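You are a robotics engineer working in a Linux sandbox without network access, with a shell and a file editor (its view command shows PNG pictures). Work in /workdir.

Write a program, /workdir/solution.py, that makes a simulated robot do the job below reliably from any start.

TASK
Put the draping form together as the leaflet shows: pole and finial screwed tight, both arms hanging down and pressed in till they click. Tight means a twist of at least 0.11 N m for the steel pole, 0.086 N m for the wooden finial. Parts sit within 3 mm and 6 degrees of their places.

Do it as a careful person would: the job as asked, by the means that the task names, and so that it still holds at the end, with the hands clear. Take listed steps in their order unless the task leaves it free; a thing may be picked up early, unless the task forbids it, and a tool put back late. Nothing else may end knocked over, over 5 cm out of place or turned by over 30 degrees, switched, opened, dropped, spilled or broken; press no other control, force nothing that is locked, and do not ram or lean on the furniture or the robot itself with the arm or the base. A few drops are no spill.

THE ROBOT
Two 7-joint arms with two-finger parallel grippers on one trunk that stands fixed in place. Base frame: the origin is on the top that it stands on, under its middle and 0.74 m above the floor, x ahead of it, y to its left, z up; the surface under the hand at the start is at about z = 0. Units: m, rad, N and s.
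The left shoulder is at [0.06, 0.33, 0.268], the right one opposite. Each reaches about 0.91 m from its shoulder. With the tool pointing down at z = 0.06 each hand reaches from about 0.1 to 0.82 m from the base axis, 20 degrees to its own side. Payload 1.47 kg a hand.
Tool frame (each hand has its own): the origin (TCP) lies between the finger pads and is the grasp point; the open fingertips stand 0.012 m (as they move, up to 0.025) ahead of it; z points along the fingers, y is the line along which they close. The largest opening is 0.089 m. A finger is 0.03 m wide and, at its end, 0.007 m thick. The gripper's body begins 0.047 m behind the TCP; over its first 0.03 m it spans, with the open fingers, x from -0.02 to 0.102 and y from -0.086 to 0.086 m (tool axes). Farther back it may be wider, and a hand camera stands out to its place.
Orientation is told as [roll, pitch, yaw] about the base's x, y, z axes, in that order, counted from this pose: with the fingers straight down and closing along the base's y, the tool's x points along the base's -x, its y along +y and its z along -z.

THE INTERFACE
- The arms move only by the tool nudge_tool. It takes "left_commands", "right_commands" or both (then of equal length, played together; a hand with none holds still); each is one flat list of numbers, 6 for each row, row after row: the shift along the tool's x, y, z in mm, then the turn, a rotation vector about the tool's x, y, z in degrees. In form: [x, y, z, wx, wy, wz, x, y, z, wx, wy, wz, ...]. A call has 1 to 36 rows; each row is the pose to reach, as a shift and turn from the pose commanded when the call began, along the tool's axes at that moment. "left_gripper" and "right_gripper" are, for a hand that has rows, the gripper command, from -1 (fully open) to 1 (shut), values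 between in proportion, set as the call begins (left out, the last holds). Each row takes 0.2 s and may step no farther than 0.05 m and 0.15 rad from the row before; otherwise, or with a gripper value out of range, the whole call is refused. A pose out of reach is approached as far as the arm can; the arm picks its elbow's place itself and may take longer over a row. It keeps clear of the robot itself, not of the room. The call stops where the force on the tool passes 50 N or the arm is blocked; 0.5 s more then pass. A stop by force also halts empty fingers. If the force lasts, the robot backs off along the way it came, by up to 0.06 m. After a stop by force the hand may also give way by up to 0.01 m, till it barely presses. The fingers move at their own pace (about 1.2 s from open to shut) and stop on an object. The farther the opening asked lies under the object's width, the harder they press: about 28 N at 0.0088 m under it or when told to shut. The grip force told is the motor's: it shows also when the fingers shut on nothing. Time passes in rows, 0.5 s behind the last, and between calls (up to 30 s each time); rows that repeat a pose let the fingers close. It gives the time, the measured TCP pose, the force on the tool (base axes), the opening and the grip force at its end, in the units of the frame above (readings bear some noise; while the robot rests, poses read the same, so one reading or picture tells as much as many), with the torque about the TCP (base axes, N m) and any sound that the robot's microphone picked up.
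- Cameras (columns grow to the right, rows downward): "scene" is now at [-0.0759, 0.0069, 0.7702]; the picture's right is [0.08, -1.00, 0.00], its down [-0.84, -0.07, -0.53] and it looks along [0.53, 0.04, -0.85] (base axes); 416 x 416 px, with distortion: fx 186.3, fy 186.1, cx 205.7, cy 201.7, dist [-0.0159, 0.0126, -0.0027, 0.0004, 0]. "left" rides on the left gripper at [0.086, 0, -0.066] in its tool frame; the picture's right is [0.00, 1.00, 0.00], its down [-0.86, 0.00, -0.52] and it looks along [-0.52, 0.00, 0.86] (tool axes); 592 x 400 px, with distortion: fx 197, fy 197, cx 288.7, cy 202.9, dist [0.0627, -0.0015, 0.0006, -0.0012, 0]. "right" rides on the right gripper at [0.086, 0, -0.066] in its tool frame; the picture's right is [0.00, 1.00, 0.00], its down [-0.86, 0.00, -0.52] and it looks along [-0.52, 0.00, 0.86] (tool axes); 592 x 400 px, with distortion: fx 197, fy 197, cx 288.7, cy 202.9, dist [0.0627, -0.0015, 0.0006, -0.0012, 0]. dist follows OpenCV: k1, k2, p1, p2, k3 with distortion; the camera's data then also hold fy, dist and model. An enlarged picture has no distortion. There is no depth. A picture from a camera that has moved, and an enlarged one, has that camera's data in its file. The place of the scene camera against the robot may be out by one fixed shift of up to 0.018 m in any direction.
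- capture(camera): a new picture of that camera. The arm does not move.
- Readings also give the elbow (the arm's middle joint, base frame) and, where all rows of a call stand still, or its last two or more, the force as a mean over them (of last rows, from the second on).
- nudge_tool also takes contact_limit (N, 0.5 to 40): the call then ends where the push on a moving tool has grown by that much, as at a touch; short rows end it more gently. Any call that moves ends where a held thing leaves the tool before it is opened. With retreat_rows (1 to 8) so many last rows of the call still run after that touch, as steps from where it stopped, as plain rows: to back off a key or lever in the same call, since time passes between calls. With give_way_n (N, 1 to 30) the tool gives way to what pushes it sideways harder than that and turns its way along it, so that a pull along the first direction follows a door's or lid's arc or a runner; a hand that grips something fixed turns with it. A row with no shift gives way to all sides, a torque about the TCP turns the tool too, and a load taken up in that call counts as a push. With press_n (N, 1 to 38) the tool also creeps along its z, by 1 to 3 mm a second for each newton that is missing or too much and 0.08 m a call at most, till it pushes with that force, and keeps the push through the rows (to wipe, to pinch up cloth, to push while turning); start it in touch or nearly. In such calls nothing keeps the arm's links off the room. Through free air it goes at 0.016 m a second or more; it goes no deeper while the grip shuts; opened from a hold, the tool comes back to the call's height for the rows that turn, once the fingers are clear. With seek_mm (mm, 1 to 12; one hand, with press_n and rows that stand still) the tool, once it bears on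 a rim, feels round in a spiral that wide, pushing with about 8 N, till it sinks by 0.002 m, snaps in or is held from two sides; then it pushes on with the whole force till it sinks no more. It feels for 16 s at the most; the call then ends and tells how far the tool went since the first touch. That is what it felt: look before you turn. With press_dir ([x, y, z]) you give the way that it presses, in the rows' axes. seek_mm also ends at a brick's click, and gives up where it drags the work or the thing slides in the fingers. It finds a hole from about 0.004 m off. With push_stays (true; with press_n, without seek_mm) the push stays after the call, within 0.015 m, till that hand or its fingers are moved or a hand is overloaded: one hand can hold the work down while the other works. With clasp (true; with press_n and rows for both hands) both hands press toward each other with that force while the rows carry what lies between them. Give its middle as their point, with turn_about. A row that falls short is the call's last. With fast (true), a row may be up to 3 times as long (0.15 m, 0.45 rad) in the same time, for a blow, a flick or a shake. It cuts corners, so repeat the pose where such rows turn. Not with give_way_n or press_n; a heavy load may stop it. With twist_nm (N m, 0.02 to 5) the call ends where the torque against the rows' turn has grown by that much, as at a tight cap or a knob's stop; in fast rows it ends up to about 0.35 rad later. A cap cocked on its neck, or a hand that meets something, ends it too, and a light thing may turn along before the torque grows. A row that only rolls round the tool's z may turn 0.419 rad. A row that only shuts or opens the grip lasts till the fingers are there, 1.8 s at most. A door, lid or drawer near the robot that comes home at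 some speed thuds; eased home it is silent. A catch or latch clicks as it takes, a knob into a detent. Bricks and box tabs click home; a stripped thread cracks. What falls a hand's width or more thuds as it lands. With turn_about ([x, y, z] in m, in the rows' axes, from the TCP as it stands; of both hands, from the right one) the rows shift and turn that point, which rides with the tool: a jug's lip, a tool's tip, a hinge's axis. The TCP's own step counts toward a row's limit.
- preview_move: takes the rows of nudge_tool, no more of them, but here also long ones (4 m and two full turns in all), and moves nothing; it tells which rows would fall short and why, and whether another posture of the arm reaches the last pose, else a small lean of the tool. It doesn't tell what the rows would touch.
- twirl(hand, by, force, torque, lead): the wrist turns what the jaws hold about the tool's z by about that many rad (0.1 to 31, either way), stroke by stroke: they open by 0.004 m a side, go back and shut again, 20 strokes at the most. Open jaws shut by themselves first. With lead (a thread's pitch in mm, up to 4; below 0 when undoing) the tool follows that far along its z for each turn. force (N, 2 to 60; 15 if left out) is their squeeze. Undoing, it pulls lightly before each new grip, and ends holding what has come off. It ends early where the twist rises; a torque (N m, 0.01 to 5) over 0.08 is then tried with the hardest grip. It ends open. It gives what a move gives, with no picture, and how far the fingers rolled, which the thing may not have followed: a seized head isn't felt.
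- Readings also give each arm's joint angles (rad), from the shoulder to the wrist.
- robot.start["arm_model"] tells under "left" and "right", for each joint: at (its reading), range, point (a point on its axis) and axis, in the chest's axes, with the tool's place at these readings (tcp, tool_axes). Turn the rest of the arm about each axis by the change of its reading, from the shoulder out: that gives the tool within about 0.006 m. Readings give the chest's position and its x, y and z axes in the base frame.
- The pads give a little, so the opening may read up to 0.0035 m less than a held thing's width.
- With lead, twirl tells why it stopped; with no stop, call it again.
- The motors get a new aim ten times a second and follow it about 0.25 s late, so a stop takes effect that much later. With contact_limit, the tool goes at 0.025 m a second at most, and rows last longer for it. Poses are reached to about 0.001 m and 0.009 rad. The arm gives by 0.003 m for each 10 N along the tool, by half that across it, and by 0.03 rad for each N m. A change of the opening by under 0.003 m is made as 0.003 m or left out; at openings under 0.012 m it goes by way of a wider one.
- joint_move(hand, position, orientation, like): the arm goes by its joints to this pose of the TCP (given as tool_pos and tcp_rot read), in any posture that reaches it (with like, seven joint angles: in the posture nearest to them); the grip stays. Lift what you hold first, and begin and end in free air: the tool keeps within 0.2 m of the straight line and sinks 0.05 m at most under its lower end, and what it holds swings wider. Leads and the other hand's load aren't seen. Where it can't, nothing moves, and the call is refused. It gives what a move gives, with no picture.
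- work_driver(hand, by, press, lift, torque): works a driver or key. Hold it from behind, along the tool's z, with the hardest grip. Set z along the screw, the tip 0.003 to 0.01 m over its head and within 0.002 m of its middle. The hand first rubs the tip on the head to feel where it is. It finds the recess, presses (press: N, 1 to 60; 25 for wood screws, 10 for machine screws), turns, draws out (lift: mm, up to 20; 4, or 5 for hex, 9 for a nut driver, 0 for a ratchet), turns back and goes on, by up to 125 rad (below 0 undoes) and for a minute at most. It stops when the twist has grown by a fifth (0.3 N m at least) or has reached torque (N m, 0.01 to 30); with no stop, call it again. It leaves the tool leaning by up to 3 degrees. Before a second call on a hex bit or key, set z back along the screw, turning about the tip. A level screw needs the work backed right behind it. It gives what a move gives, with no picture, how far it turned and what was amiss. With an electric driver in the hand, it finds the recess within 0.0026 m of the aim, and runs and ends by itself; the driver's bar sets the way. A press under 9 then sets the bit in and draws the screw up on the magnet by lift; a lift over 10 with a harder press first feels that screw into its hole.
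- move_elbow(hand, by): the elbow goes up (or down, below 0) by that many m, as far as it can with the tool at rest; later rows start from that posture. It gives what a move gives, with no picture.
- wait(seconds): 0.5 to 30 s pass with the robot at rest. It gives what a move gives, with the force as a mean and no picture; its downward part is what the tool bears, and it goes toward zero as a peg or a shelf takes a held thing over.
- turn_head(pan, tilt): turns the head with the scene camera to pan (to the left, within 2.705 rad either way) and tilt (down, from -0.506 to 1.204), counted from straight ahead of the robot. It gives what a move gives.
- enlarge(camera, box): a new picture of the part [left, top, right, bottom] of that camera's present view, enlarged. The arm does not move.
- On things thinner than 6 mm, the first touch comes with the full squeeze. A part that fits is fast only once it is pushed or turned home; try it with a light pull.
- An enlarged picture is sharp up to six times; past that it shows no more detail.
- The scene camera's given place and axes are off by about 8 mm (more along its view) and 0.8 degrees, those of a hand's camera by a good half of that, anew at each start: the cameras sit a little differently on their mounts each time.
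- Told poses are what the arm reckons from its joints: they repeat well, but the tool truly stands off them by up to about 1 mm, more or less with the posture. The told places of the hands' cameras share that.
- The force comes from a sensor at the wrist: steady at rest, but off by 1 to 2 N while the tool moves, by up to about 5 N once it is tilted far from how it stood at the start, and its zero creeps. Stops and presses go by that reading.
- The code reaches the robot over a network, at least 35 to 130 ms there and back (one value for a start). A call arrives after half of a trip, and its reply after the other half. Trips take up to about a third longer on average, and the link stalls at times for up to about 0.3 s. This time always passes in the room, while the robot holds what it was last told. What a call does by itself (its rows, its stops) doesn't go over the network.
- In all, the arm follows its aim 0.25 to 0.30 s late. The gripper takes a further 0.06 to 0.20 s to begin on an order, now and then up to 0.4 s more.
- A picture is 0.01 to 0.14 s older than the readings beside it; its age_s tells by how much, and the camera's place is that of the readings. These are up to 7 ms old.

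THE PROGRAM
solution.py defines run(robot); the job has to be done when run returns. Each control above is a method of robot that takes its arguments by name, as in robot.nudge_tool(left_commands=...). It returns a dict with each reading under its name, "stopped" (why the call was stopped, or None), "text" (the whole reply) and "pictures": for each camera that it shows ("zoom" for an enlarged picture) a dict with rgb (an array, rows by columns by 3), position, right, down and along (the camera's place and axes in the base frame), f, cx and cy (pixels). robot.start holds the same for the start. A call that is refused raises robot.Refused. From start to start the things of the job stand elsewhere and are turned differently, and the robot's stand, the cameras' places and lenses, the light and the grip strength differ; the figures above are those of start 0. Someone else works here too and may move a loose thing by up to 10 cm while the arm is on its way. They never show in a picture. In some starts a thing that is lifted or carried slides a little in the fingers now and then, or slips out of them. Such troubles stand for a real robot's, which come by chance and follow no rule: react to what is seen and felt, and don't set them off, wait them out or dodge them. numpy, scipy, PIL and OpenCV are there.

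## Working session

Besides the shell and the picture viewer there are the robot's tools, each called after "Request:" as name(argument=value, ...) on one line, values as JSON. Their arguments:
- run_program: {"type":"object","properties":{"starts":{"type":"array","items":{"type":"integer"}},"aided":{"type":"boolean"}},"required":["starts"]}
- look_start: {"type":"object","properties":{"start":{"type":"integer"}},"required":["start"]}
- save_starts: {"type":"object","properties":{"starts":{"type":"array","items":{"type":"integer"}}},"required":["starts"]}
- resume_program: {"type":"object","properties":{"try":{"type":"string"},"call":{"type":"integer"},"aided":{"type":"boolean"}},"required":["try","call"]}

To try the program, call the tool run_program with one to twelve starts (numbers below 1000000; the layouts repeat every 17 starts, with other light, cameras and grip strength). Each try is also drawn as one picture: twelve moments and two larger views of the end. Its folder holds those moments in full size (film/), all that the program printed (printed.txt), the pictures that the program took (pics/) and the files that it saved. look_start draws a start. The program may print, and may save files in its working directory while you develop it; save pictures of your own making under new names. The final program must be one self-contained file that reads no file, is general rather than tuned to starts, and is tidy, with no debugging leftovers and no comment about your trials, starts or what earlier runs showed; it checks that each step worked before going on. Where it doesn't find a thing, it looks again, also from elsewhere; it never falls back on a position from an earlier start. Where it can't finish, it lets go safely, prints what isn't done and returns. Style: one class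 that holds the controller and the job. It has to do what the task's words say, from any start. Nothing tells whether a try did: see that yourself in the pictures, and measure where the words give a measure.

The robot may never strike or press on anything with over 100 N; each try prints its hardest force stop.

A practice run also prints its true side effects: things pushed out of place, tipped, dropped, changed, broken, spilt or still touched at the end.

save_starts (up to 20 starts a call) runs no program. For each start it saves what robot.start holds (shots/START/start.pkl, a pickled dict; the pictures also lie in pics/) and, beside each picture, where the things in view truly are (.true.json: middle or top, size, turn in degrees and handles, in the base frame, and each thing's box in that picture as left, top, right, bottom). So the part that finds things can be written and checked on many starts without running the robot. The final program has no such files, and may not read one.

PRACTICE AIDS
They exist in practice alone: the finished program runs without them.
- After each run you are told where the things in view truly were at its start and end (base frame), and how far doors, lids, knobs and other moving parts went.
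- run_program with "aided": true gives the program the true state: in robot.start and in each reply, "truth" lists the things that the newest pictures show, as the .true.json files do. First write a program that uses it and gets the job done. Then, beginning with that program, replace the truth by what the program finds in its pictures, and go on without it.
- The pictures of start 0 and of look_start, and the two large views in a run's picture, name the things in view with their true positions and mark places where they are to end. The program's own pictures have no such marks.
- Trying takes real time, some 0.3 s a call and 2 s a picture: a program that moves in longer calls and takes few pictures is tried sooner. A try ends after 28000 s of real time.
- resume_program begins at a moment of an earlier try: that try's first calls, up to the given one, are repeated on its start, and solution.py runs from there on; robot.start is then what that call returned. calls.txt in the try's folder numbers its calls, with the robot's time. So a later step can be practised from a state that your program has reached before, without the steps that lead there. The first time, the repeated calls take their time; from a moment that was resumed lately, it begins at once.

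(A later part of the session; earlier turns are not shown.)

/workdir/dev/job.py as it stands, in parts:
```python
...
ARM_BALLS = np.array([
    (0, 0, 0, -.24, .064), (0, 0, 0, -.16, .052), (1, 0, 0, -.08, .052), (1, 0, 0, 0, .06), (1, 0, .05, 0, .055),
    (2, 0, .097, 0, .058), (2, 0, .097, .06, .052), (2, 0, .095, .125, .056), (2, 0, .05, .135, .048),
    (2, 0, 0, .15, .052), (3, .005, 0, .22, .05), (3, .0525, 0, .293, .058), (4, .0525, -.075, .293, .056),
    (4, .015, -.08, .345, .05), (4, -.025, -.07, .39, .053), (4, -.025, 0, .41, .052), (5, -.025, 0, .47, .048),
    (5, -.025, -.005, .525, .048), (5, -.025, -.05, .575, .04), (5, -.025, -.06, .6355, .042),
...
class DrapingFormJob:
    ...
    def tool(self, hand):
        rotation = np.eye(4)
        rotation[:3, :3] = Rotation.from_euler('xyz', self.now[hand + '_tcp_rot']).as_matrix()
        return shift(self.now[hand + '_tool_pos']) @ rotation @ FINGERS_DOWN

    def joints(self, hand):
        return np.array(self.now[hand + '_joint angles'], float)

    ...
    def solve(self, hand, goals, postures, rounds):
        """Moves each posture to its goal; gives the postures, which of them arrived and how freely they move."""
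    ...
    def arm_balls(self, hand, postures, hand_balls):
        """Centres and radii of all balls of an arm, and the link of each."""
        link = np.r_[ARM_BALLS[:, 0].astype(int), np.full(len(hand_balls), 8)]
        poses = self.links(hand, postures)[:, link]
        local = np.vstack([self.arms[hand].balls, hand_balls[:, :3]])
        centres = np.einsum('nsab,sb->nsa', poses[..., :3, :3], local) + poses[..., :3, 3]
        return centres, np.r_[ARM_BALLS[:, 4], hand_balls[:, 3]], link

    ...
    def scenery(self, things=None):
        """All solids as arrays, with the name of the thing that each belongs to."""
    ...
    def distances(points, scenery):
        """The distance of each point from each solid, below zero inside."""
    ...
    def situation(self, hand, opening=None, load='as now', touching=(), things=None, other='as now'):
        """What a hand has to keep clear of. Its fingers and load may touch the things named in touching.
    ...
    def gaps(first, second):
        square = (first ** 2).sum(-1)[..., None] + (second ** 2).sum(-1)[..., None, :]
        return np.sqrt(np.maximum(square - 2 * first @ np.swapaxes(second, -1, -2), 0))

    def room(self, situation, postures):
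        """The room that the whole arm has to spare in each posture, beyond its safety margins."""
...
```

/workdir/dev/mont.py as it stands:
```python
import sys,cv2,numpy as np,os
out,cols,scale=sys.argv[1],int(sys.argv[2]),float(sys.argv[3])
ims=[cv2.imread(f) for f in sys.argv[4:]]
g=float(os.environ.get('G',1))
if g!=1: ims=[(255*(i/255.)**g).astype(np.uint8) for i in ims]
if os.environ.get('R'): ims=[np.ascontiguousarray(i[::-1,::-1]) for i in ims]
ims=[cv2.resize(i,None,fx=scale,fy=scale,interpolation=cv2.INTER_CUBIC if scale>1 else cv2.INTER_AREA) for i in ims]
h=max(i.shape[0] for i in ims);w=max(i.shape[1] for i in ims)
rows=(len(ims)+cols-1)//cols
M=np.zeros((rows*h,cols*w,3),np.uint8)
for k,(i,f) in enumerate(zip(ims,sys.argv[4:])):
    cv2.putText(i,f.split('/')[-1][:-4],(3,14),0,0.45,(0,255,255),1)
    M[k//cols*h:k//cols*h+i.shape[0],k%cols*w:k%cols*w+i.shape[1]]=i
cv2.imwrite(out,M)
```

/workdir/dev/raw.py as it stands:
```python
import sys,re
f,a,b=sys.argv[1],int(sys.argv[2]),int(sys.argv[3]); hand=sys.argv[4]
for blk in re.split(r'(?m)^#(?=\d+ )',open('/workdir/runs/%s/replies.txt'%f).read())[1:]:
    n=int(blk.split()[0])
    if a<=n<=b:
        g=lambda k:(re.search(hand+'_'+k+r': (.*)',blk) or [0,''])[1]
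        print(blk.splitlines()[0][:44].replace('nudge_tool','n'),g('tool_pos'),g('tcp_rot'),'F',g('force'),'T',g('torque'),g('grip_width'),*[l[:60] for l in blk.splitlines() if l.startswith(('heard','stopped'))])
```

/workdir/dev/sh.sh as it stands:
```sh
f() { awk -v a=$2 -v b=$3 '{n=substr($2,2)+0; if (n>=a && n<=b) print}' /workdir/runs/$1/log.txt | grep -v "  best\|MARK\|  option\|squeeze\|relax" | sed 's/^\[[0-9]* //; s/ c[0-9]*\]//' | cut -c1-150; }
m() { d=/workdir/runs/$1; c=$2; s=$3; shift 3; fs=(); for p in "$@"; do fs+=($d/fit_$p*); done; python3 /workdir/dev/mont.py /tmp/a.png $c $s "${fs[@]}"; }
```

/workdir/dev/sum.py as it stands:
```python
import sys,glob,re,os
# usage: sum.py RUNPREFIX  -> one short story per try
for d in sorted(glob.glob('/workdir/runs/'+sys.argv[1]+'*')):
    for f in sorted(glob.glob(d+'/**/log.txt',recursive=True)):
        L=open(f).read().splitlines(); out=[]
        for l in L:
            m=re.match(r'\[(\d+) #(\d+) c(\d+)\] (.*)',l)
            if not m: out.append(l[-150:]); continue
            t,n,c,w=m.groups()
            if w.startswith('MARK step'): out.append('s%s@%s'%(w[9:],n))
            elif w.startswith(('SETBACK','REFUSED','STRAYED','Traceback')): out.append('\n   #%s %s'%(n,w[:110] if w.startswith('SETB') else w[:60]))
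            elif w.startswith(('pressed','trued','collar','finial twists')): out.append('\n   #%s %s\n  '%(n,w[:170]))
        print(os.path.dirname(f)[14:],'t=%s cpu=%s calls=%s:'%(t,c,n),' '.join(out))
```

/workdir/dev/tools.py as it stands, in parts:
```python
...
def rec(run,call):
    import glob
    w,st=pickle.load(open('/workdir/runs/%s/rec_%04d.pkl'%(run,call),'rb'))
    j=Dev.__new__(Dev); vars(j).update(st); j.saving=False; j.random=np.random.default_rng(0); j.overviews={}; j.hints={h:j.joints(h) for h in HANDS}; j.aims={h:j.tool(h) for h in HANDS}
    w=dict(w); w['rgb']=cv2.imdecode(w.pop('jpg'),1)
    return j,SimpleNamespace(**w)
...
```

Request:
run_program(starts=[69,70,77,78])

```text
start 69: the program ran to its end; ended at 1214 s after 685 calls; force stops 15, the hardest at 246 N; side effects: none; picture: runs/028_start69/film.png
truly, at the start (base frame, m): cast iron foot middle [0.283, 0.123, 0.022], turned -177.0 degrees; ring pincushion middle [0.409, 0.193, 0.012], turned -77.0 degrees; skirt cage middle [0.401, 0.407, 0.039], turned -98.0 degrees; linen torso middle [0.264, -0.075, 0.131], turned -119.0 degrees; neck plate middle [0.123, -0.035, 0.005], turned -103.0 degrees; steel pole middle [0.244, 0.361, 0.119], turned -116.0 degrees; wooden finial middle [0.144, 0.079, 0.015], turned 69.0 degrees; padded arm middle [0.212, -0.294, 0.016], turned 100.0 degrees; padded arm middle [0.089, -0.169, 0.016], turned 78.0 degrees; draping form leaflet middle [0.628, 0.2, 0.133], turned -114.0 degrees; peg block middle [0.231, 0.334, 0.015], turned -116.0 degrees
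truly, at the end (base frame, m): cast iron foot middle [0.328, 0.123, 0.022], turned -139.0 degrees; ring pincushion middle [0.328, 0.123, 0.058], turned 5.0 degrees; skirt cage middle [0.328, 0.123, 0.132], turned -114.0 degrees; linen torso middle [0.457, 0.288, 0.036], turned -21.0 degrees; neck plate middle [0.499, 0.398, 0.03], turned -22.0 degrees; steel pole middle [0.328, 0.123, 0.133], turned -178.0 degrees; wooden finial middle [0.507, 0.422, 0.029], turned 163.0 degrees; padded arm middle [0.212, -0.294, 0.016], turned 100.0 degrees; padded arm middle [0.089, -0.169, 0.016], turned 78.0 degrees
screwing the pole on: the fingers met something on their way to the pole
screwing the pole on: the fingers met something on their way to the pole
screwing the pole on: the fingers met something on their way to the pole
the finial: the finial did not take its thread
the finial: the finial cannot be lined up with the form
the finial: the finial cannot be seen in the fingers
the finial: the finial cannot be seen in the fingers
the finial: the finial cannot be seen in the fingers
the finial: the finial cannot be seen in the fingers
Not done: the finial, the first arm, the second arm
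withdrawing: the finial cannot be seen in the fingers
withdrawing: the finial cannot be seen in the fingers

start 70: the program ran to its end; ended at 1570 s after 885 calls; force stops 0; side effects: none; picture: runs/028_start70/film.png
truly, at the start (base frame, m): cast iron foot middle [0.392, -0.026, 0.022], turned 30.0 degrees; ring pincushion middle [0.309, 0.176, 0.012], turned -51.0 degrees; skirt cage middle [0.24, 0.307, 0.039], turned -79.0 degrees; linen torso middle [0.604, -0.119, 0.131], turned 0.0 degrees; neck plate middle [0.253, -0.067, 0.005], turned -113.0 degrees; steel pole middle [0.211, 0.127, 0.119], turned -75.0 degrees; wooden finial middle [0.283, 0.078, 0.013], turned 3.0 degrees; padded arm middle [0.527, -0.385, 0.016], turned 124.0 degrees; padded arm middle [0.408, -0.308, 0.016], turned 110.0 degrees; draping form leaflet middle [0.458, 0.354, 0.133], turned -60.0 degrees; peg block middle [0.218, 0.098, 0.015], turned -75.0 degrees
truly, at the end (base frame, m): cast iron foot middle [0.394, -0.026, 0.022], turned 27.0 degrees; ring pincushion middle [0.394, -0.026, 0.058], turned 4.0 degrees; skirt cage middle [0.394, -0.025, 0.131], turned 68.0 degrees; linen torso middle [0.394, -0.028, 0.302], turned 93.0 degrees; neck plate middle [0.393, -0.031, 0.42], turned 77.0 degrees; steel pole middle [0.394, -0.026, 0.133], turned -153.0 degrees; wooden finial middle [0.393, -0.032, 0.445], turned 102.0 degrees; padded arm middle [0.397, -0.103, 0.278], turned 3.0 degrees; padded arm middle [0.389, 0.047, 0.282], turned -177.0 degrees
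the first arm: arm 1 cannot be handed over
the first arm: arm 1 cannot be lined up with its socket
the first arm: the arm 1 slipped out of the fingers
the first arm: arm 1 cannot be handed over
The draping form is put together.

start 77: the program ran to its end; ended at 1534 s after 882 calls; force stops 1, the hardest at 52 N; side effects: none; picture: runs/028_start77/film.png
truly, at the start (base frame, m): cast iron foot middle [0.316, -0.084, 0.022], turned -147.0 degrees; ring pincushion middle [0.362, 0.118, 0.012], turned -50.0 degrees; skirt cage middle [0.248, 0.268, 0.039], turned -77.0 degrees; linen torso middle [0.549, -0.103, 0.131], turned -72.0 degrees; neck plate middle [0.441, 0.003, 0.005], turned 30.0 degrees; steel pole middle [0.137, 0.173, 0.119], turned -47.0 degrees; wooden finial middle [0.287, 0.069, 0.015], turned 72.0 degrees; padded arm middle [0.457, -0.34, 0.016], turned 128.0 degrees; padded arm middle [0.389, -0.256, 0.016], turned 124.0 degrees; draping form leaflet middle [0.514, 0.303, 0.133], turned -69.0 degrees; peg block middle [0.157, 0.151, 0.015], turned -47.0 degrees
truly, at the end (base frame, m): cast iron foot middle [0.316, -0.083, 0.022], turned -147.0 degrees; ring pincushion middle [0.316, -0.084, 0.058], turned -49.0 degrees; skirt cage middle [0.316, -0.084, 0.131], turned 122.0 degrees; linen torso middle [0.313, -0.081, 0.302], turned -113.0 degrees; neck plate middle [0.312, -0.079, 0.42], turned 101.0 degrees; steel pole middle [0.316, -0.083, 0.133], turned -90.0 degrees; wooden finial middle [0.311, -0.078, 0.445], turned -43.0 degrees; padded arm middle [0.572, -0.089, 0.016], turned -149.0 degrees; padded arm middle [0.282, -0.15, 0.281], turned -23.0 degrees
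the second arm: the fingers met something on their way to the arm 2
the second arm: the fingers met something on their way to the arm 2
the second arm: the fingers met something on their way to the arm 2
the second arm: the peg of arm 2 did not go into its socket
the second arm: the arm 2 is not where it was
the second arm: arm 2 cannot be handed over
Not done: the second arm

start 78: the program ran to its end; ended at 1385 s after 787 calls; force stops 0; side effects: none; picture: runs/028_start78/film.png
truly, at the start (base frame, m): cast iron foot middle [0.188, -0.13, 0.022], turned 68.0 degrees; ring pincushion middle [0.398, -0.001, 0.012], turned -177.0 degrees; skirt cage middle [0.186, 0.255, 0.039], turned -83.0 degrees; linen torso middle [0.518, -0.11, 0.131], turned -66.0 degrees; neck plate middle [0.253, -0.289, 0.005], turned -78.0 degrees; steel pole middle [0.109, 0.119, 0.119], turned -78.0 degrees; wooden finial middle [0.214, 0.047, 0.013], turned -104.0 degrees; padded arm middle [0.464, -0.392, 0.016], turned 69.0 degrees; padded arm middle [0.449, -0.259, 0.016], turned 88.0 degrees; draping form leaflet middle [0.514, 0.303, 0.133], turned -69.0 degrees; peg block middle [0.115, 0.09, 0.015], turned -78.0 degrees
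truly, at the end (base frame, m): cast iron foot middle [0.187, -0.131, 0.022], turned 68.0 degrees; ring pincushion middle [0.188, -0.13, 0.058], turned 150.0 degrees; skirt cage middle [0.188, -0.131, 0.131], turned -125.0 degrees; linen torso middle [0.185, -0.129, 0.302], turned -132.0 degrees; neck plate middle [0.184, -0.127, 0.42], turned -151.0 degrees; steel pole middle [0.187, -0.131, 0.133], turned -83.0 degrees; wooden finial middle [0.183, -0.127, 0.445], turned 46.0 degrees; padded arm middle [0.135, -0.185, 0.28], turned -42.0 degrees; padded arm middle [0.236, -0.073, 0.28], turned 138.0 degrees
the pincushion: the ring is not where it was
the second arm: the fingers met something on their way to the arm 2
The draping form is put together.
```

```bash
cd /workdir; cp -r src /tmp/src_028; python3 dev/sum.py 028 | cut -c1-200; source dev/sh.sh; grep -n "stopped" runs/028_start69/replies.txt | grep -v "changed by as much\|twist" | cut -c1-250 | head -20
```

```text
028_start69 t=1208 cpu=164 calls=682: s0@97 
   #139 REFUSED it found no way there; nothing moved [0.60 -0.09 -0. s1@163 
   #187 SETBACK screwing the pole on the fingers met something on their way to the pole 
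   #210 SETBACK screwing the pole on the fingers met something on their way to the pole 
   #234 SETBACK screwing the pole on the fingers met something on their way to the pole 
   #297 trued up 0.7749 [-3.18 0.37 192.89]
   s2@302 
   #318 collar 5 [0 0 0.1419 0.151 0.2053] [-0.50 2.70 0.20]
   s3@320 s4@371 s5@420 s6@426 s7@474 s8@527 
   #586 trued up 4.932 [-0.63 2.43 32.07]
   
   #593 SETBACK the finial the finial did not take its thread 
   #621 SETBACK the finial the finial cannot be lined up with the form 
   #625 STRAYED stopped (left hand): the force on the tool passed it 
   #626 STRAYED stopped (left hand): the force on the tool passed it 
   #627 STRAYED stopped (left hand): the force on the tool passed it 
   #628 STRAYED stopped (left hand): the force on the tool passed it 
   #629 STRAYED stopped (left hand): the force on the tool passed it 
   #630 STRAYED stopped (left hand): the force on the tool passed it 
   #631 STRAYED stopped (left hand): the force on the tool passed it 
   #632 STRAYED stopped (left hand): the force on the tool passed it 
   #633 STRAYED stopped (left hand): the force on the tool passed it 
   #634 STRAYED stopped (left hand): the force on the tool passed it 
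   #635 STRAYED stopped (left hand): the force on the tool passed it 
   #636 STRAYED stopped (left hand): the force on the tool passed it 
   #637 STRAYED stopped (left hand): the force on the tool passed it 
   #638 STRAYED stopped (left hand): the held thing left the tool; t 
   #643 SETBACK the finial the finial cannot be seen in the fingers 
   #654 SETBACK the finial the finial cannot be seen in the fingers 
   #660 SETBACK the finial the finial cannot be seen in the fingers 
   #671 SETBACK the finial the finial cannot be seen in the fingers
028_start70 t=1564 cpu=235 calls=877: s0@76 s1@144 
   #201 trued up 0.7258 [2.27 0.52 199.10]
   s2@206 
   #232 collar 43 [0 0 0.1167 0.1399 0.1417 0.1302 0.1428 0.1487 0.2612 0.2167] [0.00 3.20 1.30]
   s3@234 s4@293 s5@344 s6@350 s7@397 s8@451 
   #513 finial twists [0 0 0.17 0.26]
   s9@517 
   #564 SETBACK the first arm arm 1 cannot be handed over 
   #606 SETBACK the first arm arm 1 cannot be lined up with its socket 
   #613 SETBACK the first arm the arm 1 slipped out of the fingers 
   #664 REFUSED it found no way there; nothing moved [0.86 -0.78 -1. 
   #665 REFUSED it found no way there; nothing moved [1.01 -0.82 -1. 
   #665 REFUSED it found no way there; nothing moved [1.01 -0.82 -1. 
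   #665 REFUSED it found no way there; nothing moved [1.01 -0.82 -1. 
   #665 SETBACK the first arm arm 1 cannot be handed over 
   #773 pressed True 1.427
   s10@779 
   #869 pressed True 0.8477
   s11@875
028_start77 t=1528 cpu=249 calls=879: s0@75 s1@132 s2@182 
   #207 collar 43 [0 0 0.0914 0.1401 0.0858 0.1063 0.1168 0.0626 0.1539 0.1639] [0 0 0.9]
   s3@209 s4@263 s5@307 s6@313 s7@361 
   #387 REFUSED it found no way there; nothing moved [-0.35 0.62 1.1 s8@408 
   #471 finial twists [0 0 0.1 0.19 0.21]
   s9@475 
   #613 pressed True 0.3131
   s10@619 
   #657 SETBACK the second arm the fingers met something on their way to the arm 2 
   #679 SETBACK the second arm the fingers met something on their way to the arm 2 
   #700 SETBACK the second arm the fingers met something on their way to the arm 2 
   #800 SETBACK the second arm the peg of arm 2 did not go into its socket 
   #841 SETBACK the second arm the arm 2 is not where it was 
   #871 SETBACK the second arm arm 2 cannot be handed over
028_start78 t=1381 cpu=213 calls=785: s0@84 s1@150 s2@197 
   #218 collar 42 [0 0 0.0169 0.0825 0.1391 0.1675 0.1692] [0.50 2.40 0.90]
   s3@220 
   #243 SETBACK the pincushion the ring is not where it was s4@306 s5@360 s6@366 s7@411 s8@452 
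   #507 finial twists [0 0 0.09 0.18 0.22]
   s9@511 
   #646 pressed True 1.609
   s10@652 
   #689 SETBACK the second arm the fingers met something on their way to the arm 2 
   #777 pressed True -1.954
   s11@783
10175:stopped (left hand): the force on the tool passed its limit at 246 N (the readings are from after the stop); the commanded pose is now the measured one
10198:stopped (left hand): the force on the tool passed its limit at 56 N (the readings are from after the stop); the commanded pose is now the measured one
10221:stopped (left hand): the force on the tool passed its limit at 64 N (the readings are from after the stop); the commanded pose is now the measured one
10244:stopped (left hand): the force on the tool passed its limit at 61 N (the readings are from after the stop); the commanded pose is now the measured one
10267:stopped (left hand): the force on the tool passed its limit at 62 N (the readings are from after the stop); the commanded pose is now the measured one
10290:stopped (left hand): the force on the tool passed its limit at 62 N (the readings are from after the stop); the commanded pose is now the measured one
10313:stopped (left hand): the force on the tool passed its limit at 80 N (the readings are from after the stop); the commanded pose is now the measured one
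10336:stopped (left hand): the force on the tool passed its limit at 63 N (the readings are from after the stop); the commanded pose is now the measured one
10359:stopped (left hand): the force on the tool passed its limit at 68 N (the readings are from after the stop); the commanded pose is now the measured one
10382:stopped (left hand): the force on the tool passed its limit at 79 N (the readings are from after the stop); the commanded pose is now the measured one
10405:stopped (left hand): the force on the tool passed its limit at 64 N (the readings are from after the stop); the commanded pose is now the measured one
10428:stopped (left hand): the force on the tool passed its limit at 73 N (the readings are from after the stop); the commanded pose is now the measured one
10451:stopped (left hand): the force on the tool passed its limit at 66 N (the readings are from after the stop); the commanded pose is now the measured one
10475:stopped (left hand): the held thing left the tool; the commanded pose is now the measured one
10700:stopped in row 4 (left hand): the force on the tool passed its limit at 62 N (the readings are from after the stop); the commanded pose is now the measured one
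10879:stopped in row 4 (left hand): the force on the tool passed its limit at 53 N (the readings are from after the stop); the commanded pose is now the measured one
```

View /workdir/runs/028_start69/film.png

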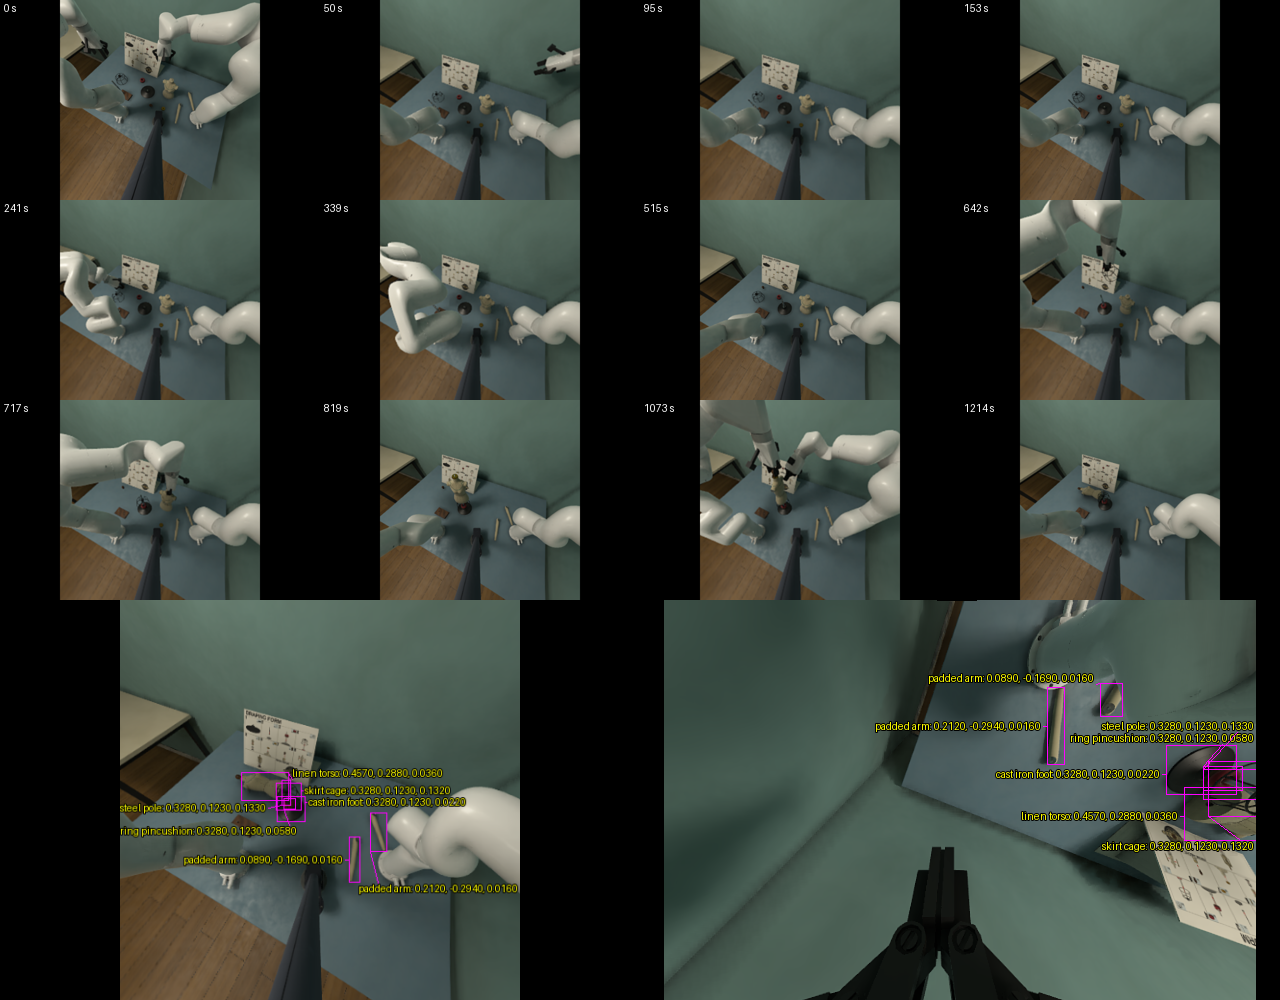

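```bash
cd /workdir; source dev/sh.sh; f 028_start69 527 645 | grep -v STRAYED; python3 dev/raw.py 028_start69 584 597 left | cut -c1-250
```

```text
#533 refresh 0.8544 258 [4.78 -0.29 0.06] []
#541 inspected finial [0.8771 0.1758 0.362 0.1639 0.8771 0.4237 0.3569 0.369 0] 0.8641 [0.5309 0.3886 -0.0011] [0 0 1]
#541 tilt finial 0
#545 close look finial 0.9778 0.9778 147 [0.0502 0.3581 0.7434]
#547 close look finial 0.9372 0.9068 304 [-0.0461 0.1627 0.3032]
#550 closed finial 0.0264 28.1 [0.2 0.3 0.4] [-0.3197 -0.2824 0.3646]
#552 load finial 0.9231 117 [-0.54 -1.36 0.95] [-0.0339 0.307 0.0315]
#556 load finial 0.9253 110 [-0.19 3.05 -1.23] [-4.41 0.15 0.01]
#561 bar 21 None
#562 load finial 0.9271 110 [0.1308 0.0996 -0.0892] [-0.0578 0.0648 -0.0118]
#566 line up finial 0.9359 78 [-0.2818 0.1367 0.1443] 0.6608 755 [0.6358 0.4344 0.643]
#572 line up finial 0.935 123 [0.0321 0.1598 -0.1337] 0.6776 680 [0.0217 -0.3739 0.1537]
#577 lowered finial True 5.938 [0.1 -0.6 0.4] [0 0] [-0.2654 -0.2671]
#586 trued up 4.932 [-0.63 2.43 32.07]
#587 twirl False 16.93 5.461
#588 twirl False 15.71 5.846
#589 twirl True 5.48 6.151
#590 twirl True 0.017 6.149
#591 twirl True 0.017 6.053
#592 twirl True 0.017 6.357
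#593 SETBACK the finial the finial did not take its thread
#603 refresh 0.3258 263 [-0.97 -1.44 -0.00] []
#608 load finial 0.472 115 [0.40 -0.78 4.12] [0.504 0.1622 -0.0008]
#614 bar 21 stopped in row 4 (right hand): the force on the tool changed by as much as was asked; the commanded pose now lies on the row's line, as fa
#617 load finial 0.5349 111 [6.05 -7.47 -1.26] [17.24 15.86 -2.48]
#621 line up finial 0.4068 82 [-1.01 0.36 0.89] 0.1482 618 [0.0732 -0.0186 0.0088]
#621 SETBACK the finial the finial cannot be lined up with the form
#643 load finial 0.07987 154 [-0.54 3.75 -0.11] [-8.39 -0.05 2.42]
#643 SETBACK the finial the finial cannot be seen in the fingers
584 n {} [0.2793, 0.1236, 0.4633] [-0.005, 0.0, 2.841] F [0.2, 0.3, -0.3] T [-0.04, 0.03, -0.01] 0.0388
585 n {} [0.2794, 0.1237, 0.4633] [-0.005, 0.0, 2.843] F [0.3, 0.4, -0.2] T [-0.05, 0.04, -0.01] 0.0388
586 n {} [0.2805, 0.1247, 0.4635] [-0.005, 0.0, 2.843] F [0.2, 0.3, -0.3] T [-0.04, 0.02, -0.01] 0.0388
587 twirl {'hand': 'left', 'by': 31, 'force' [0.2816, 0.1252, 0.4631] [0.012, -0.003, -1.531] F [0.2, 0.6, -0.2] T [-0.09, 0.03, -0.01] 0.0388
588 twirl {'hand': 'left', 'by': 31, 'force' [0.2806, 0.1244, 0.4635] [0.002, -0.002, -1.541] F [0.2, 0.7, -0.3] T [-0.11, 0.03, -0.02] 0.0388
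589 twirl {'hand': 'left', 'by': 31, 'force' [0.2807, 0.1244, 0.4638] [0.003, -0.009, -0.522] F [0.2, 0.8, -0.3] T [-0.12, 0.02, -0.01] 0.0388 stopped: the twist at the wrist rose to the torque asked for
590 twirl {'hand': 'left', 'by': 31, 'force' [0.2811, 0.1248, 0.4638] [0.002, -0.007, -0.632] F [0.2, 0.7, -0.3] T [-0.1, 0.02, -0.02] 0.0393 stopped: the twist at the wrist rose to the torque asked for
591 twirl {'hand': 'left', 'by': 31, 'force' [0.2812, 0.1247, 0.4637] [0.006, -0.005, -0.764] F [0.3, 0.7, -0.3] T [-0.1, 0.04, -0.01] 0.0388 stopped: the twist at the wrist rose to the torque asked for
592 twirl {'hand': 'left', 'by': 31, 'force' [0.2817, 0.1251, 0.464] [0.009, -0.005, -0.824] F [0.2, 0.9, -0.3] T [-0.12, 0.03, -0.02] 0.0388 stopped: the twist at the wrist rose to the torque asked for
593 n {'left_gripper': 1.0} [0.2818, 0.1251, 0.464] [0.009, -0.005, -0.822] F [0.3, 0.9, 0.1] T [-0.13, 0.04, -0.01] 0.0264
594 n {'contact_limit': 10} [0.2811, 0.1236, 0.5001] [0.01, -0.005, -0.824] F [0.3, 1.0, -3.7] T [-0.09, 0.02, -0.02] 0.0264
595 n {'contact_limit': 10} [0.2812, 0.1237, 0.5] [0.009, -0.005, -0.822] F [0.3, 0.9, -3.7] T [-0.11, 0.05, -0.02] 0.026
596 joint_move {'hand': 'left', 'position':  [0.343, 0.37, 0.5004] [0.014, 0.0, 0.356] F [0.2, 1.0, -3.6] T [-0.06, 0.12, 0.0] 0.026
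597 joint_move {'hand': 'left', 'position':  [0.1999, 0.56, 0.4999] [0.01, 0.0, 1.534] F [0.2, 0.7, -3.7] T [-0.17, 0.13, -0.01] 0.026
```

```bash
cd /workdir; for r in runs/02[678]_*; do echo $r; grep -h "trued\|twirl" $r/log.txt | sed 's/^\[[0-9]* //; s/ c[0-9]*\]//' | tr '\n' ';' ; echo; done; grep -A24 "^#587 " runs/028_start69/replies.txt | grep -v "right_\|chest\|head pan" | cut -c1-300
```

```text
runs/026_start51
#136 twirl None 17.63 -0.3843;#137 twirl the twist at the wrist rose to the torque asked for 0.96 -0.9214;
runs/026_start53

runs/026_start59
#144 twirl None 15.36 0.9395;#145 twirl the twist at the wrist rose to the torque asked for 3.211 0.2826;
runs/026_start62
#119 twirl None 16.75 0.1129;#120 twirl the twist at the wrist rose to the torque asked for 1.466 -0.6764;
runs/027_start54
#274 twirl True 18.13 1.38;#629 twirl False 17.28 2.864;#630 twirl False 15.71 -0.1365;#631 twirl True 5.515 -1.03;#631 MARK finial_twirled;
runs/027_start56
#276 trued up 1.104 [-2.58 -0.10 194.99];#277 twirl False 17.63 -3.237;#278 twirl True 0.017 -3.323;#614 trued up 3.616 [0.15 -1.73 33.38];#615 twirl False 19.9 2.077;#616 twirl False 15.71 -0.4244;#617 twirl True 1.588 0.1902;#617 MARK finial_twirled;
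runs/027_start63
#230 twirl False 15.53 -0.7017;#231 twirl True 2.356 -1.396;#629 trued up 6.481 [-1.15 -3.34 31.92];#630 twirl False 18.5 2.69;#631 twirl False 15.71 -0.4171;#632 twirl True 3.316 -1.418;#632 MARK finial_twirled;
runs/027_start68
#185 twirl False 16.06 2.546;#186 twirl True 2.356 1.434;#488 twirl False 16.93 3.223;#489 twirl False 16.58 0.1115;#490 twirl True 4.765 -0.858;#490 MARK finial_twirled;
runs/028_start69
#297 trued up 0.7749 [-3.18 0.37 192.89];#298 twirl False 16.93 1.828;#299 twirl True 0.698 2.025;#586 trued up 4.932 [-0.63 2.43 32.07];#587 twirl False 16.93 5.461;#588 twirl False 15.71 5.846;#589 twirl True 5.48 6.151;#590 twirl True 0.017 6.149;#591 twirl True 0.017 6.053;#592 twirl True 0.017 6.357;
runs/028_start70
#201 trued up 0.7258 [2.27 0.52 199.10];#202 twirl False 15.71 0.9098;#203 twirl True 2.339 -0.3839;#507 twirl False 17.63 2.152;#508 twirl False 15.53 -1.55;#509 twirl True 6.562 -3.709;
runs/028_start77
#178 twirl False 17.98 2.573;#179 twirl True 0.541 2.254;#464 twirl False 20.07 -0.3081;#465 twirl False 15.71 -3.83;#466 twirl True 2.443 -5.03;
runs/028_start78
#193 twirl False 15.71 1.413;#194 twirl True 2.339 0.6131;#500 twirl False 17.98 3.812;#501 twirl False 16.41 1.312;#502 twirl True 4.433 0.3296;
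#587 twirl {'hand': 'left', 'by': 31, 'force': 60, 'torque': 0.07, 'lead': 1.0}
time_s: 949.0
left_tool_pos: [0.2816, 0.1252, 0.4631]
left_tcp_rot: [0.012, -0.003, -1.531]
left_force: [0.2, 0.6, -0.2]
left_mean force: [0.34, 0.62, -0.2]
left_torque: [-0.09, 0.03, -0.01]
left_grip_width: 0.0388
left_finger_force: 0.1
left_joint angles: [2.421, -0.983, -0.646, 1.737, -0.667, 2.168, -3.061]
left_elbow: [0.246, 0.452, 0.4651]
fingers rolled: 16.93
strokes: 6
```

```bash
cd /workdir; source dev/sh.sh; f 028_start69 164 262; for a in 186 209 233; do python3 dev/raw.py 028_start69 $a $((a+1)) left | cut -c1-200; done; python3 dev/raw.py 028_start69 255 262 left | cut -c1-200
```

```text
#168 refresh 0.9453 60 [0.3843 0.3596 0.0052] []
#175 inspected pole [0.874 0.874 0] 0.7281 [0.2431 0.3606 0.0159] [0 0 1]
#175 tilt pole 0
#183 close look pole 0.8244 0.8244 208 [-0.0026 -0.5259 -0.161]
#185 close look pole 0.7827 0.7543 409 [0.098 -0.1225 -0.1676]
#187 SETBACK screwing the pole on the fingers met something on their way to the pole
#194 refresh 0.9267 60 [0.3528 0.3302 0.0053] []
#200 inspected pole [0.9161 0.9121 0] 0.8965 [0.2432 0.3602 0.016] [0 0 1]
#200 tilt pole 0
#206 close look pole 0.8268 0.8268 208 [-0.0985 -0.3433 -0.1301]
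#208 close look pole 0.779 0.7621 410 [-0.0921 -0.0796 -0.0488]
#210 SETBACK screwing the pole on the fingers met something on their way to the pole
#218 refresh 0.9289 60 [0.3481 0.4395 0.0056] []
#224 inspected pole [0.929 0.929 0] 0.9253 [0.2431 0.3603 0.0161] [0 0 1]
#224 tilt pole 0
#230 close look pole 0.8421 0.8421 210 [-0.0868 -0.2912 -0.2097]
#232 close look pole 0.8477 0.836 412 [0.0214 0.0625 -0.0339]
#234 SETBACK screwing the pole on the fingers met something on their way to the pole
#242 refresh 0.9323 60 [0.4201 0.3485 0.0055] []
#248 inspected pole [0.9124 0.9125 0] 0.9 [0.243 0.3606 0.0161] [0 0 1]
#248 tilt pole 0
#255 close look pole 0.8204 0.8204 211 [-0.011 -0.2539 -0.0005]
#257 close look pole 0.7769 0.7631 412 [0.0231 -0.117 -0.0302]
#260 closed pole 0.0095 27.8 [0.5 0.5 0] [-0.1532 0.4128 0.4587]
#262 load pole 0.7667 151 [0.1578 -0.4099 -0.1111] [-0.2125 0.0576 0.0016]
186 n {} [0.2435, 0.3602, 0.2373] [-0.002, 0.005, -0.452] F [0.0, 0.0, 0.2] T [0.0, 0.0, -0.01] 0.0219
187 n {'contact_limit': 5} [0.2436, 0.3599, 0.2343] [-0.002, 0.005, -0.452] F [0.1, 0.1, 0.0] T [-0.01, 0.02, 0.0] 0.0219
209 n {} [0.243, 0.3601, 0.2385] [0.0, 0.004, -0.459] F [0.0, 0.2, 0.0] T [-0.03, 0.0, 0.0] 0.0219
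210 n {'contact_limit': 5} [0.2432, 0.3599, 0.235] [-0.002, 0.004, -0.459] F [-0.1, 0.1, -0.1] T [-0.01, 0.0, 0.0] 0.0219
233 n {} [0.2432, 0.3601, 0.2374] [0.0, 0.0, -0.443] F [0.2, 0.4, -0.1] T [-0.05, 0.03, 0.01] 0.0219
234 n {'contact_limit': 5} [0.2432, 0.36, 0.2376] [0.0, 0.0, -0.443] F [0.1, 0.3, -0.1] T [-0.05, 0.02, 0.0] 0.0219
255 enlarge {'camera': 'left', 'box': [213,    F  T  
256 n {} [0.2428, 0.3601, 0.2431] [-0.005, 0.0, -0.717] F [0.0, 0.2, -0.1] T [-0.03, 0.0, 0.0] 0.0219
257 enlarge {'camera': 'left', 'box': [189,    F  T  
258 n {} [0.2429, 0.3601, 0.2379] [-0.005, 0.0, -0.717] F [0.1, 0.4, -0.1] T [-0.05, 0.01, 0.01] 0.0219
259 n {'contact_limit': 5} [0.2432, 0.3602, 0.2077] [-0.005, 0.0, -0.717] F [0.2, 0.3, 0.0] T [-0.03, 0.03, 0.0] 0.0219
260 n {'left_gripper': 1.0} [0.2434, 0.3604, 0.2077] [0.0, 0.0, -0.717] F [0.5, 0.5, 0.0] T [0.01, -0.01, 0.0] 0.0095
261 n {} [0.2427, 0.36, 0.2828] [-0.002, 0.0, -0.717] F [0.2, 0.2, -1.9] T [-0.03, 0.03, -0.01] 0.0095
262 enlarge {'camera': 'left', 'box': [151,    F  T  
```

```bash
cd /workdir; source dev/sh.sh; f 028_start77 620 880; for a in 656 678 699; do for h in left right; do python3 dev/raw.py 028_start77 $a $((a+1)) $h | cut -c1-200; done; done
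```

```text
#628 refresh 0.7256 309 [4.78 2.14 0.04] []
#635 inspected arm 2 [0.6827 0.728 0.5398 0.5351 0.7265 0.625 0.4667 0.4446 0] 0.494 [0.5135 -0.2853 0.0046] [-0.2819 0.5372 -0.7949]
#635   spin left 2.318 2.618 1
#640 upper 0.6907 480 [-2.08 0.50 -0.25] [0.3247 0.8527 -0.8944]
#645 spun 150 [2.90 2.90 1.30] [0.09 0.01 -0.05]
#648 upper 0.6799 474 [-1.53 0.65 -0.26] [0.0252 0.094 0.1944]
#653 close look arm 2 0.8632 0.8632 194 [6.30 -9.15 22.27]
#655 close look arm 2 0.634 0.4791 386 [1.22 -2.45 -1.83]
#657 SETBACK the second arm the fingers met something on their way to the arm 2
#664 refresh 0.7125 307 [5.33 2.79 0.00] []
#671 inspected arm 2 [0.6378 0.7897 0.4329 0.4989 0.7535 0.7923 0.446 0.4555 0] 0.8341 [0.5202 -0.2948 0.0238] [0.2884 -0.3284 0.8994]
#671   spin left 1.559 0 1
#675 close look arm 2 0.7644 0.7644 191 [0.1917 -0.4778 -0.0523]
#677 close look arm 2 0.8006 0.7592 359 [2.73 -4.66 -6.13]
#679 SETBACK the second arm the fingers met something on their way to the arm 2
#685 refresh 0.7108 307 [5.31 2.79 0.01] []
#692 inspected arm 2 [0.7126 0.6528 0.483 0.4703 0.763 0.6271 0.4509 0.4945 0] 0.8447 [0.5161 -0.2895 0.0253] [0.2026 -0.2204 0.9541]
#692   spin left 1.712 0 1
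#696 close look arm 2 0.9474 0.9474 171 [2.28 -2.37 -1.39]
#698 close look arm 2 0.9607 0.9464 313 [0.2503 -0.1091 -0.3128]
#700 SETBACK the second arm the fingers met something on their way to the arm 2
#706 refresh 0.713 306 [5.36 2.82 0.01] []
#713 inspected arm 2 [0.8429 0.7333 0.509 0.5387 0.7721 0.7788 0.4945 0.4337 0] 0.7672 [0.5179 -0.2906 0.0256] [0.3365 -0.4014 0.8519]
#713   spin left 1.698 0 1
#717 close look arm 2 0.8762 0.8762 188 [-0.5163 -0.7153 0.3997]
#719 close look arm 2 0.809 0.8059 388 [-0.51 1.14 0.59]
#722 closed arm 2 0.023 23.8 [0.3 0.8 0.8] [-0.0684 -0.321 -0.2458]
#724 load arm 2 0.728 171 [-0.05 -1.50 -0.56] [-0.3543 0.5814 -0.3153]
#724   hand over 34 [3.05 3.06 3.31 3.48]
#727 load arm 2 0.8472 165 [-0.80 0.79 1.16] [7.60 0.02 -0.20]
#733 taker sees 0.7917 96 [0.0146 -0.0363 -0.8821]
#737 taken over None 0.023 [1.90 2.20 0.00] [-1.60 -0.80 0.40]
#741 handed 0.8186 302 [-0.989 -0.2306 -0.0239] [-0.312 0.4598 -0.0805]
#745 load arm 2 0.824 120 [4.35 0.78 -0.16] [0.8908 -0.2754 0.204]
#754 upper 0.7754 272 [0.5103 0.1557 0.1771] [0.1315 -0.1869 -0.8406]
#759 line up 0.3695 74 0.6923 196 [-0.2602 0.1802 -0.0168] [0.5441 -0.9709 -0.3275]
#766 line up 0.3864 170 0.5868 385 [0.8779 0.9254 0.0438] [0.5813 -0.2276 0.1112]
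#772 entered [0 0] [-0.62 0.15 -11.35] [0.6043 0.6132 0.309] [0.70 1.00 -0.80]
#779 entered [0.00 2.00] [-0.15 2.30 -11.32] [0.5883 0.3273 0.3231] [0.50 1.20 -0.40]
#785 entered [0.00 -2.00] [0.00 -1.92 -11.36] [0.678 0.3552 0.2796] [0.60 1.10 -0.40]
#792 entered [2.00 0.00] [1.87 0.25 -11.36] [0.6508 0.2956 0.2429] [0.7 0.9 -0.5]
#799 entered [-2.00 0.00] [-2.78 -0.29 -9.24] [0.6912 0.2864 0.2765] [0.30 0.70 -2.10]
#800 SETBACK the second arm the peg of arm 2 did not go into its socket
#806 load arm 2 0.9344 122 [0.24 0.25 -1.35] [1.10 0.18 0.08]
#807 set down arm 2 0.6675 [-0.30 0.20 1.10] [0.0082 0.0257 -0.9996]
#810 close look arm 2 0.4133 0.4133 110 [-16.72 -12.29 15.81]
#821 inspected arm 2 [0.9006 0.8482 0.53 0.4807 0.8443 0.7803 0.4836 0.4856 0] 0.9216 [0.5003 -0.042 0.025] [0.36 0.3241 0.8749]
#827 refresh 0.7065 315 [4.66 2.99 -0.01] []
#835 inspected arm 2 [0.8584 0.7569 0.442 0.4784 0.885 0.7502 0.4038 0.4419 0] 0.876 [0.4956 -0.0444 0.0009] [0.0141 0.1219 -0.9924]
#835   spin right 2.49 -1.571 1
#835   spin left 1.76 0 0
#839 close look arm 2 0.9657 0.9657 175 [4.33 1.99 24.10]
#841 close look arm 2 0.6113 0.1893 302 [-0.2126 -0.1217 -0.083]
#841 SETBACK the second arm the arm 2 is not where it was
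#848 refresh 0.5462 311 [3.49 1.20 0.01] []
#856 inspected arm 2 [0.8828 0.8014 0.459 0.4642 0.8276 0.7571 0.4634 0.4287 0] 0.8507 [0.5009 -0.0427 0.0252] [0.404 0.3522 0.8442]
#856   spin right 2.287 -1.571 1
#856   spin left 1.713 0 0
#860 close look arm 2 0.8813 0.8813 172 [0.0509 0.8697 -0.3831]
#862 close look arm 2 0.9045 0.8779 341 [-0.17 -1.08 0.60]
#865 closed arm 2 0.023 23.8 [0.80 1.50 0.70] [0.3969 -0.1944 -0.0466]
#867 load arm 2 0.9469 113 [-1.11 -0.48 2.05] [-1.00 1.13 0.17]
#867   hand over 38 [2.86 2.86 3.01 3.12]
#870 load arm 2 0.918 118 [0.98 6.07 -3.62] [29.05 -0.02 0.54]
#871 SETBACK the second arm arm 2 cannot be handed over
#875 load arm 2 0.9539 109 [-1.04 -6.08 3.35] [-29.79 0.39 -0.40]
#876 set down arm 2 -0.08671 [2.10 1.20 2.40] [0.4134 0.2781 0.8671]
#879 close look arm 2 0.9719 0.9719 176 [-1.50 -1.20 0.17]
656 n {} [0.2009, 0.5601, 0.5006] [0.0, -0.002, -2.361] F [-0.2, -0.1, 0.4] T [0.02, -0.04, 0.0] 0.0472 stopped in row 2 (right hand): the arm was blocked; the comm
657 n {'contact_limit': 5} [0.2009, 0.5601, 0.5005] [0.0, -0.002, -2.361] F [-0.3, -0.1, 0.5] T [0.01, -0.05, 0.0] 0.0472 stopped in row 2 (right hand): the arm was blocked (hand on 
656 n {} [0.4705, -0.3515, 0.0758] [-1.717, 0.059, -2.456] F [0.6, 0.1, 0.4] T [-0.02, -0.07, 0.04] 0.0347 stopped in row 2 (right hand): the arm was blocked; the comm
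657 n {'contact_limit': 5} [0.4748, -0.3559, 0.0828] [-1.744, 0.075, -2.457] F [0.6, 0.5, 0.0] T [0.02, -0.05, 0.08] 0.0347 stopped in row 2 (right hand): the arm was blocked (hand on 
678 n {} [0.2009, 0.5601, 0.5006] [0.0, -0.002, -2.361] F [-0.3, -0.1, 0.4] T [0.01, -0.05, 0.0] 0.0472
679 n {'contact_limit': 5} [0.2009, 0.5601, 0.5006] [0.0, -0.002, -2.361] F [-0.3, -0.1, 0.4] T [0.01, -0.05, 0.0] 0.0472 stopped in row 6 (right hand): the force on the tool changed
678 n {} [0.4624, -0.3452, 0.0538] [-0.699, 0.005, -2.477] F [0.1, 0.8, 0.2] T [-0.09, -0.02, 0.04] 0.0347
679 n {'contact_limit': 5} [0.4626, -0.3444, 0.0325] [-0.699, 0.005, -2.477] F [0.8, 1.6, 1.4] T [-0.04, 0.08, 0.07] 0.0347 stopped in row 6 (right hand): the force on the tool changed
699 n {} [0.2009, 0.56, 0.5006] [0.0, -0.002, -2.361] F [-0.3, 0.0, 0.3] T [0.0, -0.05, 0.0] 0.0472
700 n {'contact_limit': 5} [0.2009, 0.56, 0.5006] [0.0, -0.002, -2.361] F [-0.2, 0.0, 0.3] T [0.01, -0.04, 0.0] 0.0472 stopped in row 7 (right hand): the force on the tool changed
699 n {} [0.4574, -0.3353, 0.0574] [0.311, -0.006, 0.658] F [0.0, 0.8, 0.2] T [-0.11, 0.0, 0.01] 0.0347
700 n {'contact_limit': 5} [0.457, -0.336, 0.0312] [0.311, -0.005, 0.656] F [-0.1, 1.3, 1.4] T [-0.14, 0.06, 0.01] 0.0347 stopped in row 7 (right hand): the force on the tool changed
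```

```bash
cd /workdir; source dev/sh.sh; for n in 186 187 210 234 259; do grep -A24 "^#$n " runs/028_start69/replies.txt | grep "^#\|left_joint\|left_elbow\|^stopped\|^time" | cut -c1-130 | head -5; done; cat > /tmp/t.py <<'E'
exec(open('/workdir/dev/tools.py').read())
for n in (185,208,232,257):
    j,v=rec('028_start69',n); j.lost=set()
    q=j.joints('left'); s=j.situation('left',touching=['pole','table'])
    c,r,link=j.arm_balls('left',q[None],s.balls); c=c[0]
    g=j.gaps(c,c)-r[:,None]-r; m=(link[:,None]==8)&(link[None]<=5); g=np.where(m,g,9); a,b=np.unravel_index(g.argmin(),g.shape)
    d=j.distances(c,s.scenery)-r[:,None]; d[link<8]=9; d[:,s.scenery.names=='pole']=9; a2,b2=np.unravel_index(d.argmin(),d.shape)
    print(n,j.room(s,q[None]),g.min(),s.balls[a-24],ARM_BALLS[b],'|',d.min(),s.scenery.names[b2], j.solve('left',j.tool('left')[None],q[None],3)[2])
E
python3 /tmp/t.py; m 028_start77 4 0.65 0635_*_b 0653 0655 0671_*_b 0759 0766 0745 0741
```

```text
#186 nudge_tool {}
time_s: 272.8
left_joint angles: [1.826, 1.503, -2.527, 2.717, 0.637, 1.85, 1.621]
left_elbow: [0.0159, 0.0419, 0.3309]
#187 nudge_tool {'contact_limit': 5}
#187 nudge_tool {'contact_limit': 5}
time_s: 273.8
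left_joint angles: [1.829, 1.51, -2.52, 2.726, 0.644, 1.847, 1.623]
left_elbow: [0.015, 0.042, 0.329]
#188 nudge_tool {'contact_limit': 10}
#210 nudge_tool {'contact_limit': 5}
time_s: 308.7
left_joint angles: [1.831, 1.506, -2.524, 2.724, 0.641, 1.847, 1.618]
left_elbow: [0.015, 0.0419, 0.33]
#211 nudge_tool {'contact_limit': 10}
#234 nudge_tool {'contact_limit': 5}
time_s: 345.4
left_joint angles: [1.874, 1.475, -2.541, 2.724, 0.618, 1.819, 1.669]
left_elbow: [0.0021, 0.0471, 0.3388]
#235 nudge_tool {'contact_limit': 10}
#259 nudge_tool {'contact_limit': 5}
time_s: 383.3
left_joint angles: [2.239, 1.302, -2.618, 2.841, 0.503, 1.567, 1.672]
left_elbow: [-0.0871, 0.1021, 0.3899]
#260 nudge_tool {'left_gripper': 1.0}
185 [-0.0297] 0.038731387709784605 [ 0.    -0.012 -0.165  0.04 ] [ 5.     -0.025  -0.06    0.6355  0.042 ] | 0.18142773139476776 cage [0.1325]
208 [-0.0301] 0.03870460583608679 [ 0.    -0.012 -0.165  0.04 ] [ 5.     -0.025  -0.06    0.6355  0.042 ] | 0.1820694350004196 cage [0.1325]
232 [-0.0305] 0.03877860844311124 [ 0.    -0.012 -0.165  0.04 ] [ 5.     -0.025  -0.06    0.6355  0.042 ] | 0.18258041071891784 cage [0.1322]
257 [0.0068] 0.03863188519058681 [ 0.    -0.012 -0.165  0.04 ] [ 5.     -0.025  -0.06    0.6355  0.042 ] | 0.1812999539375305 cage [0.1299]
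```

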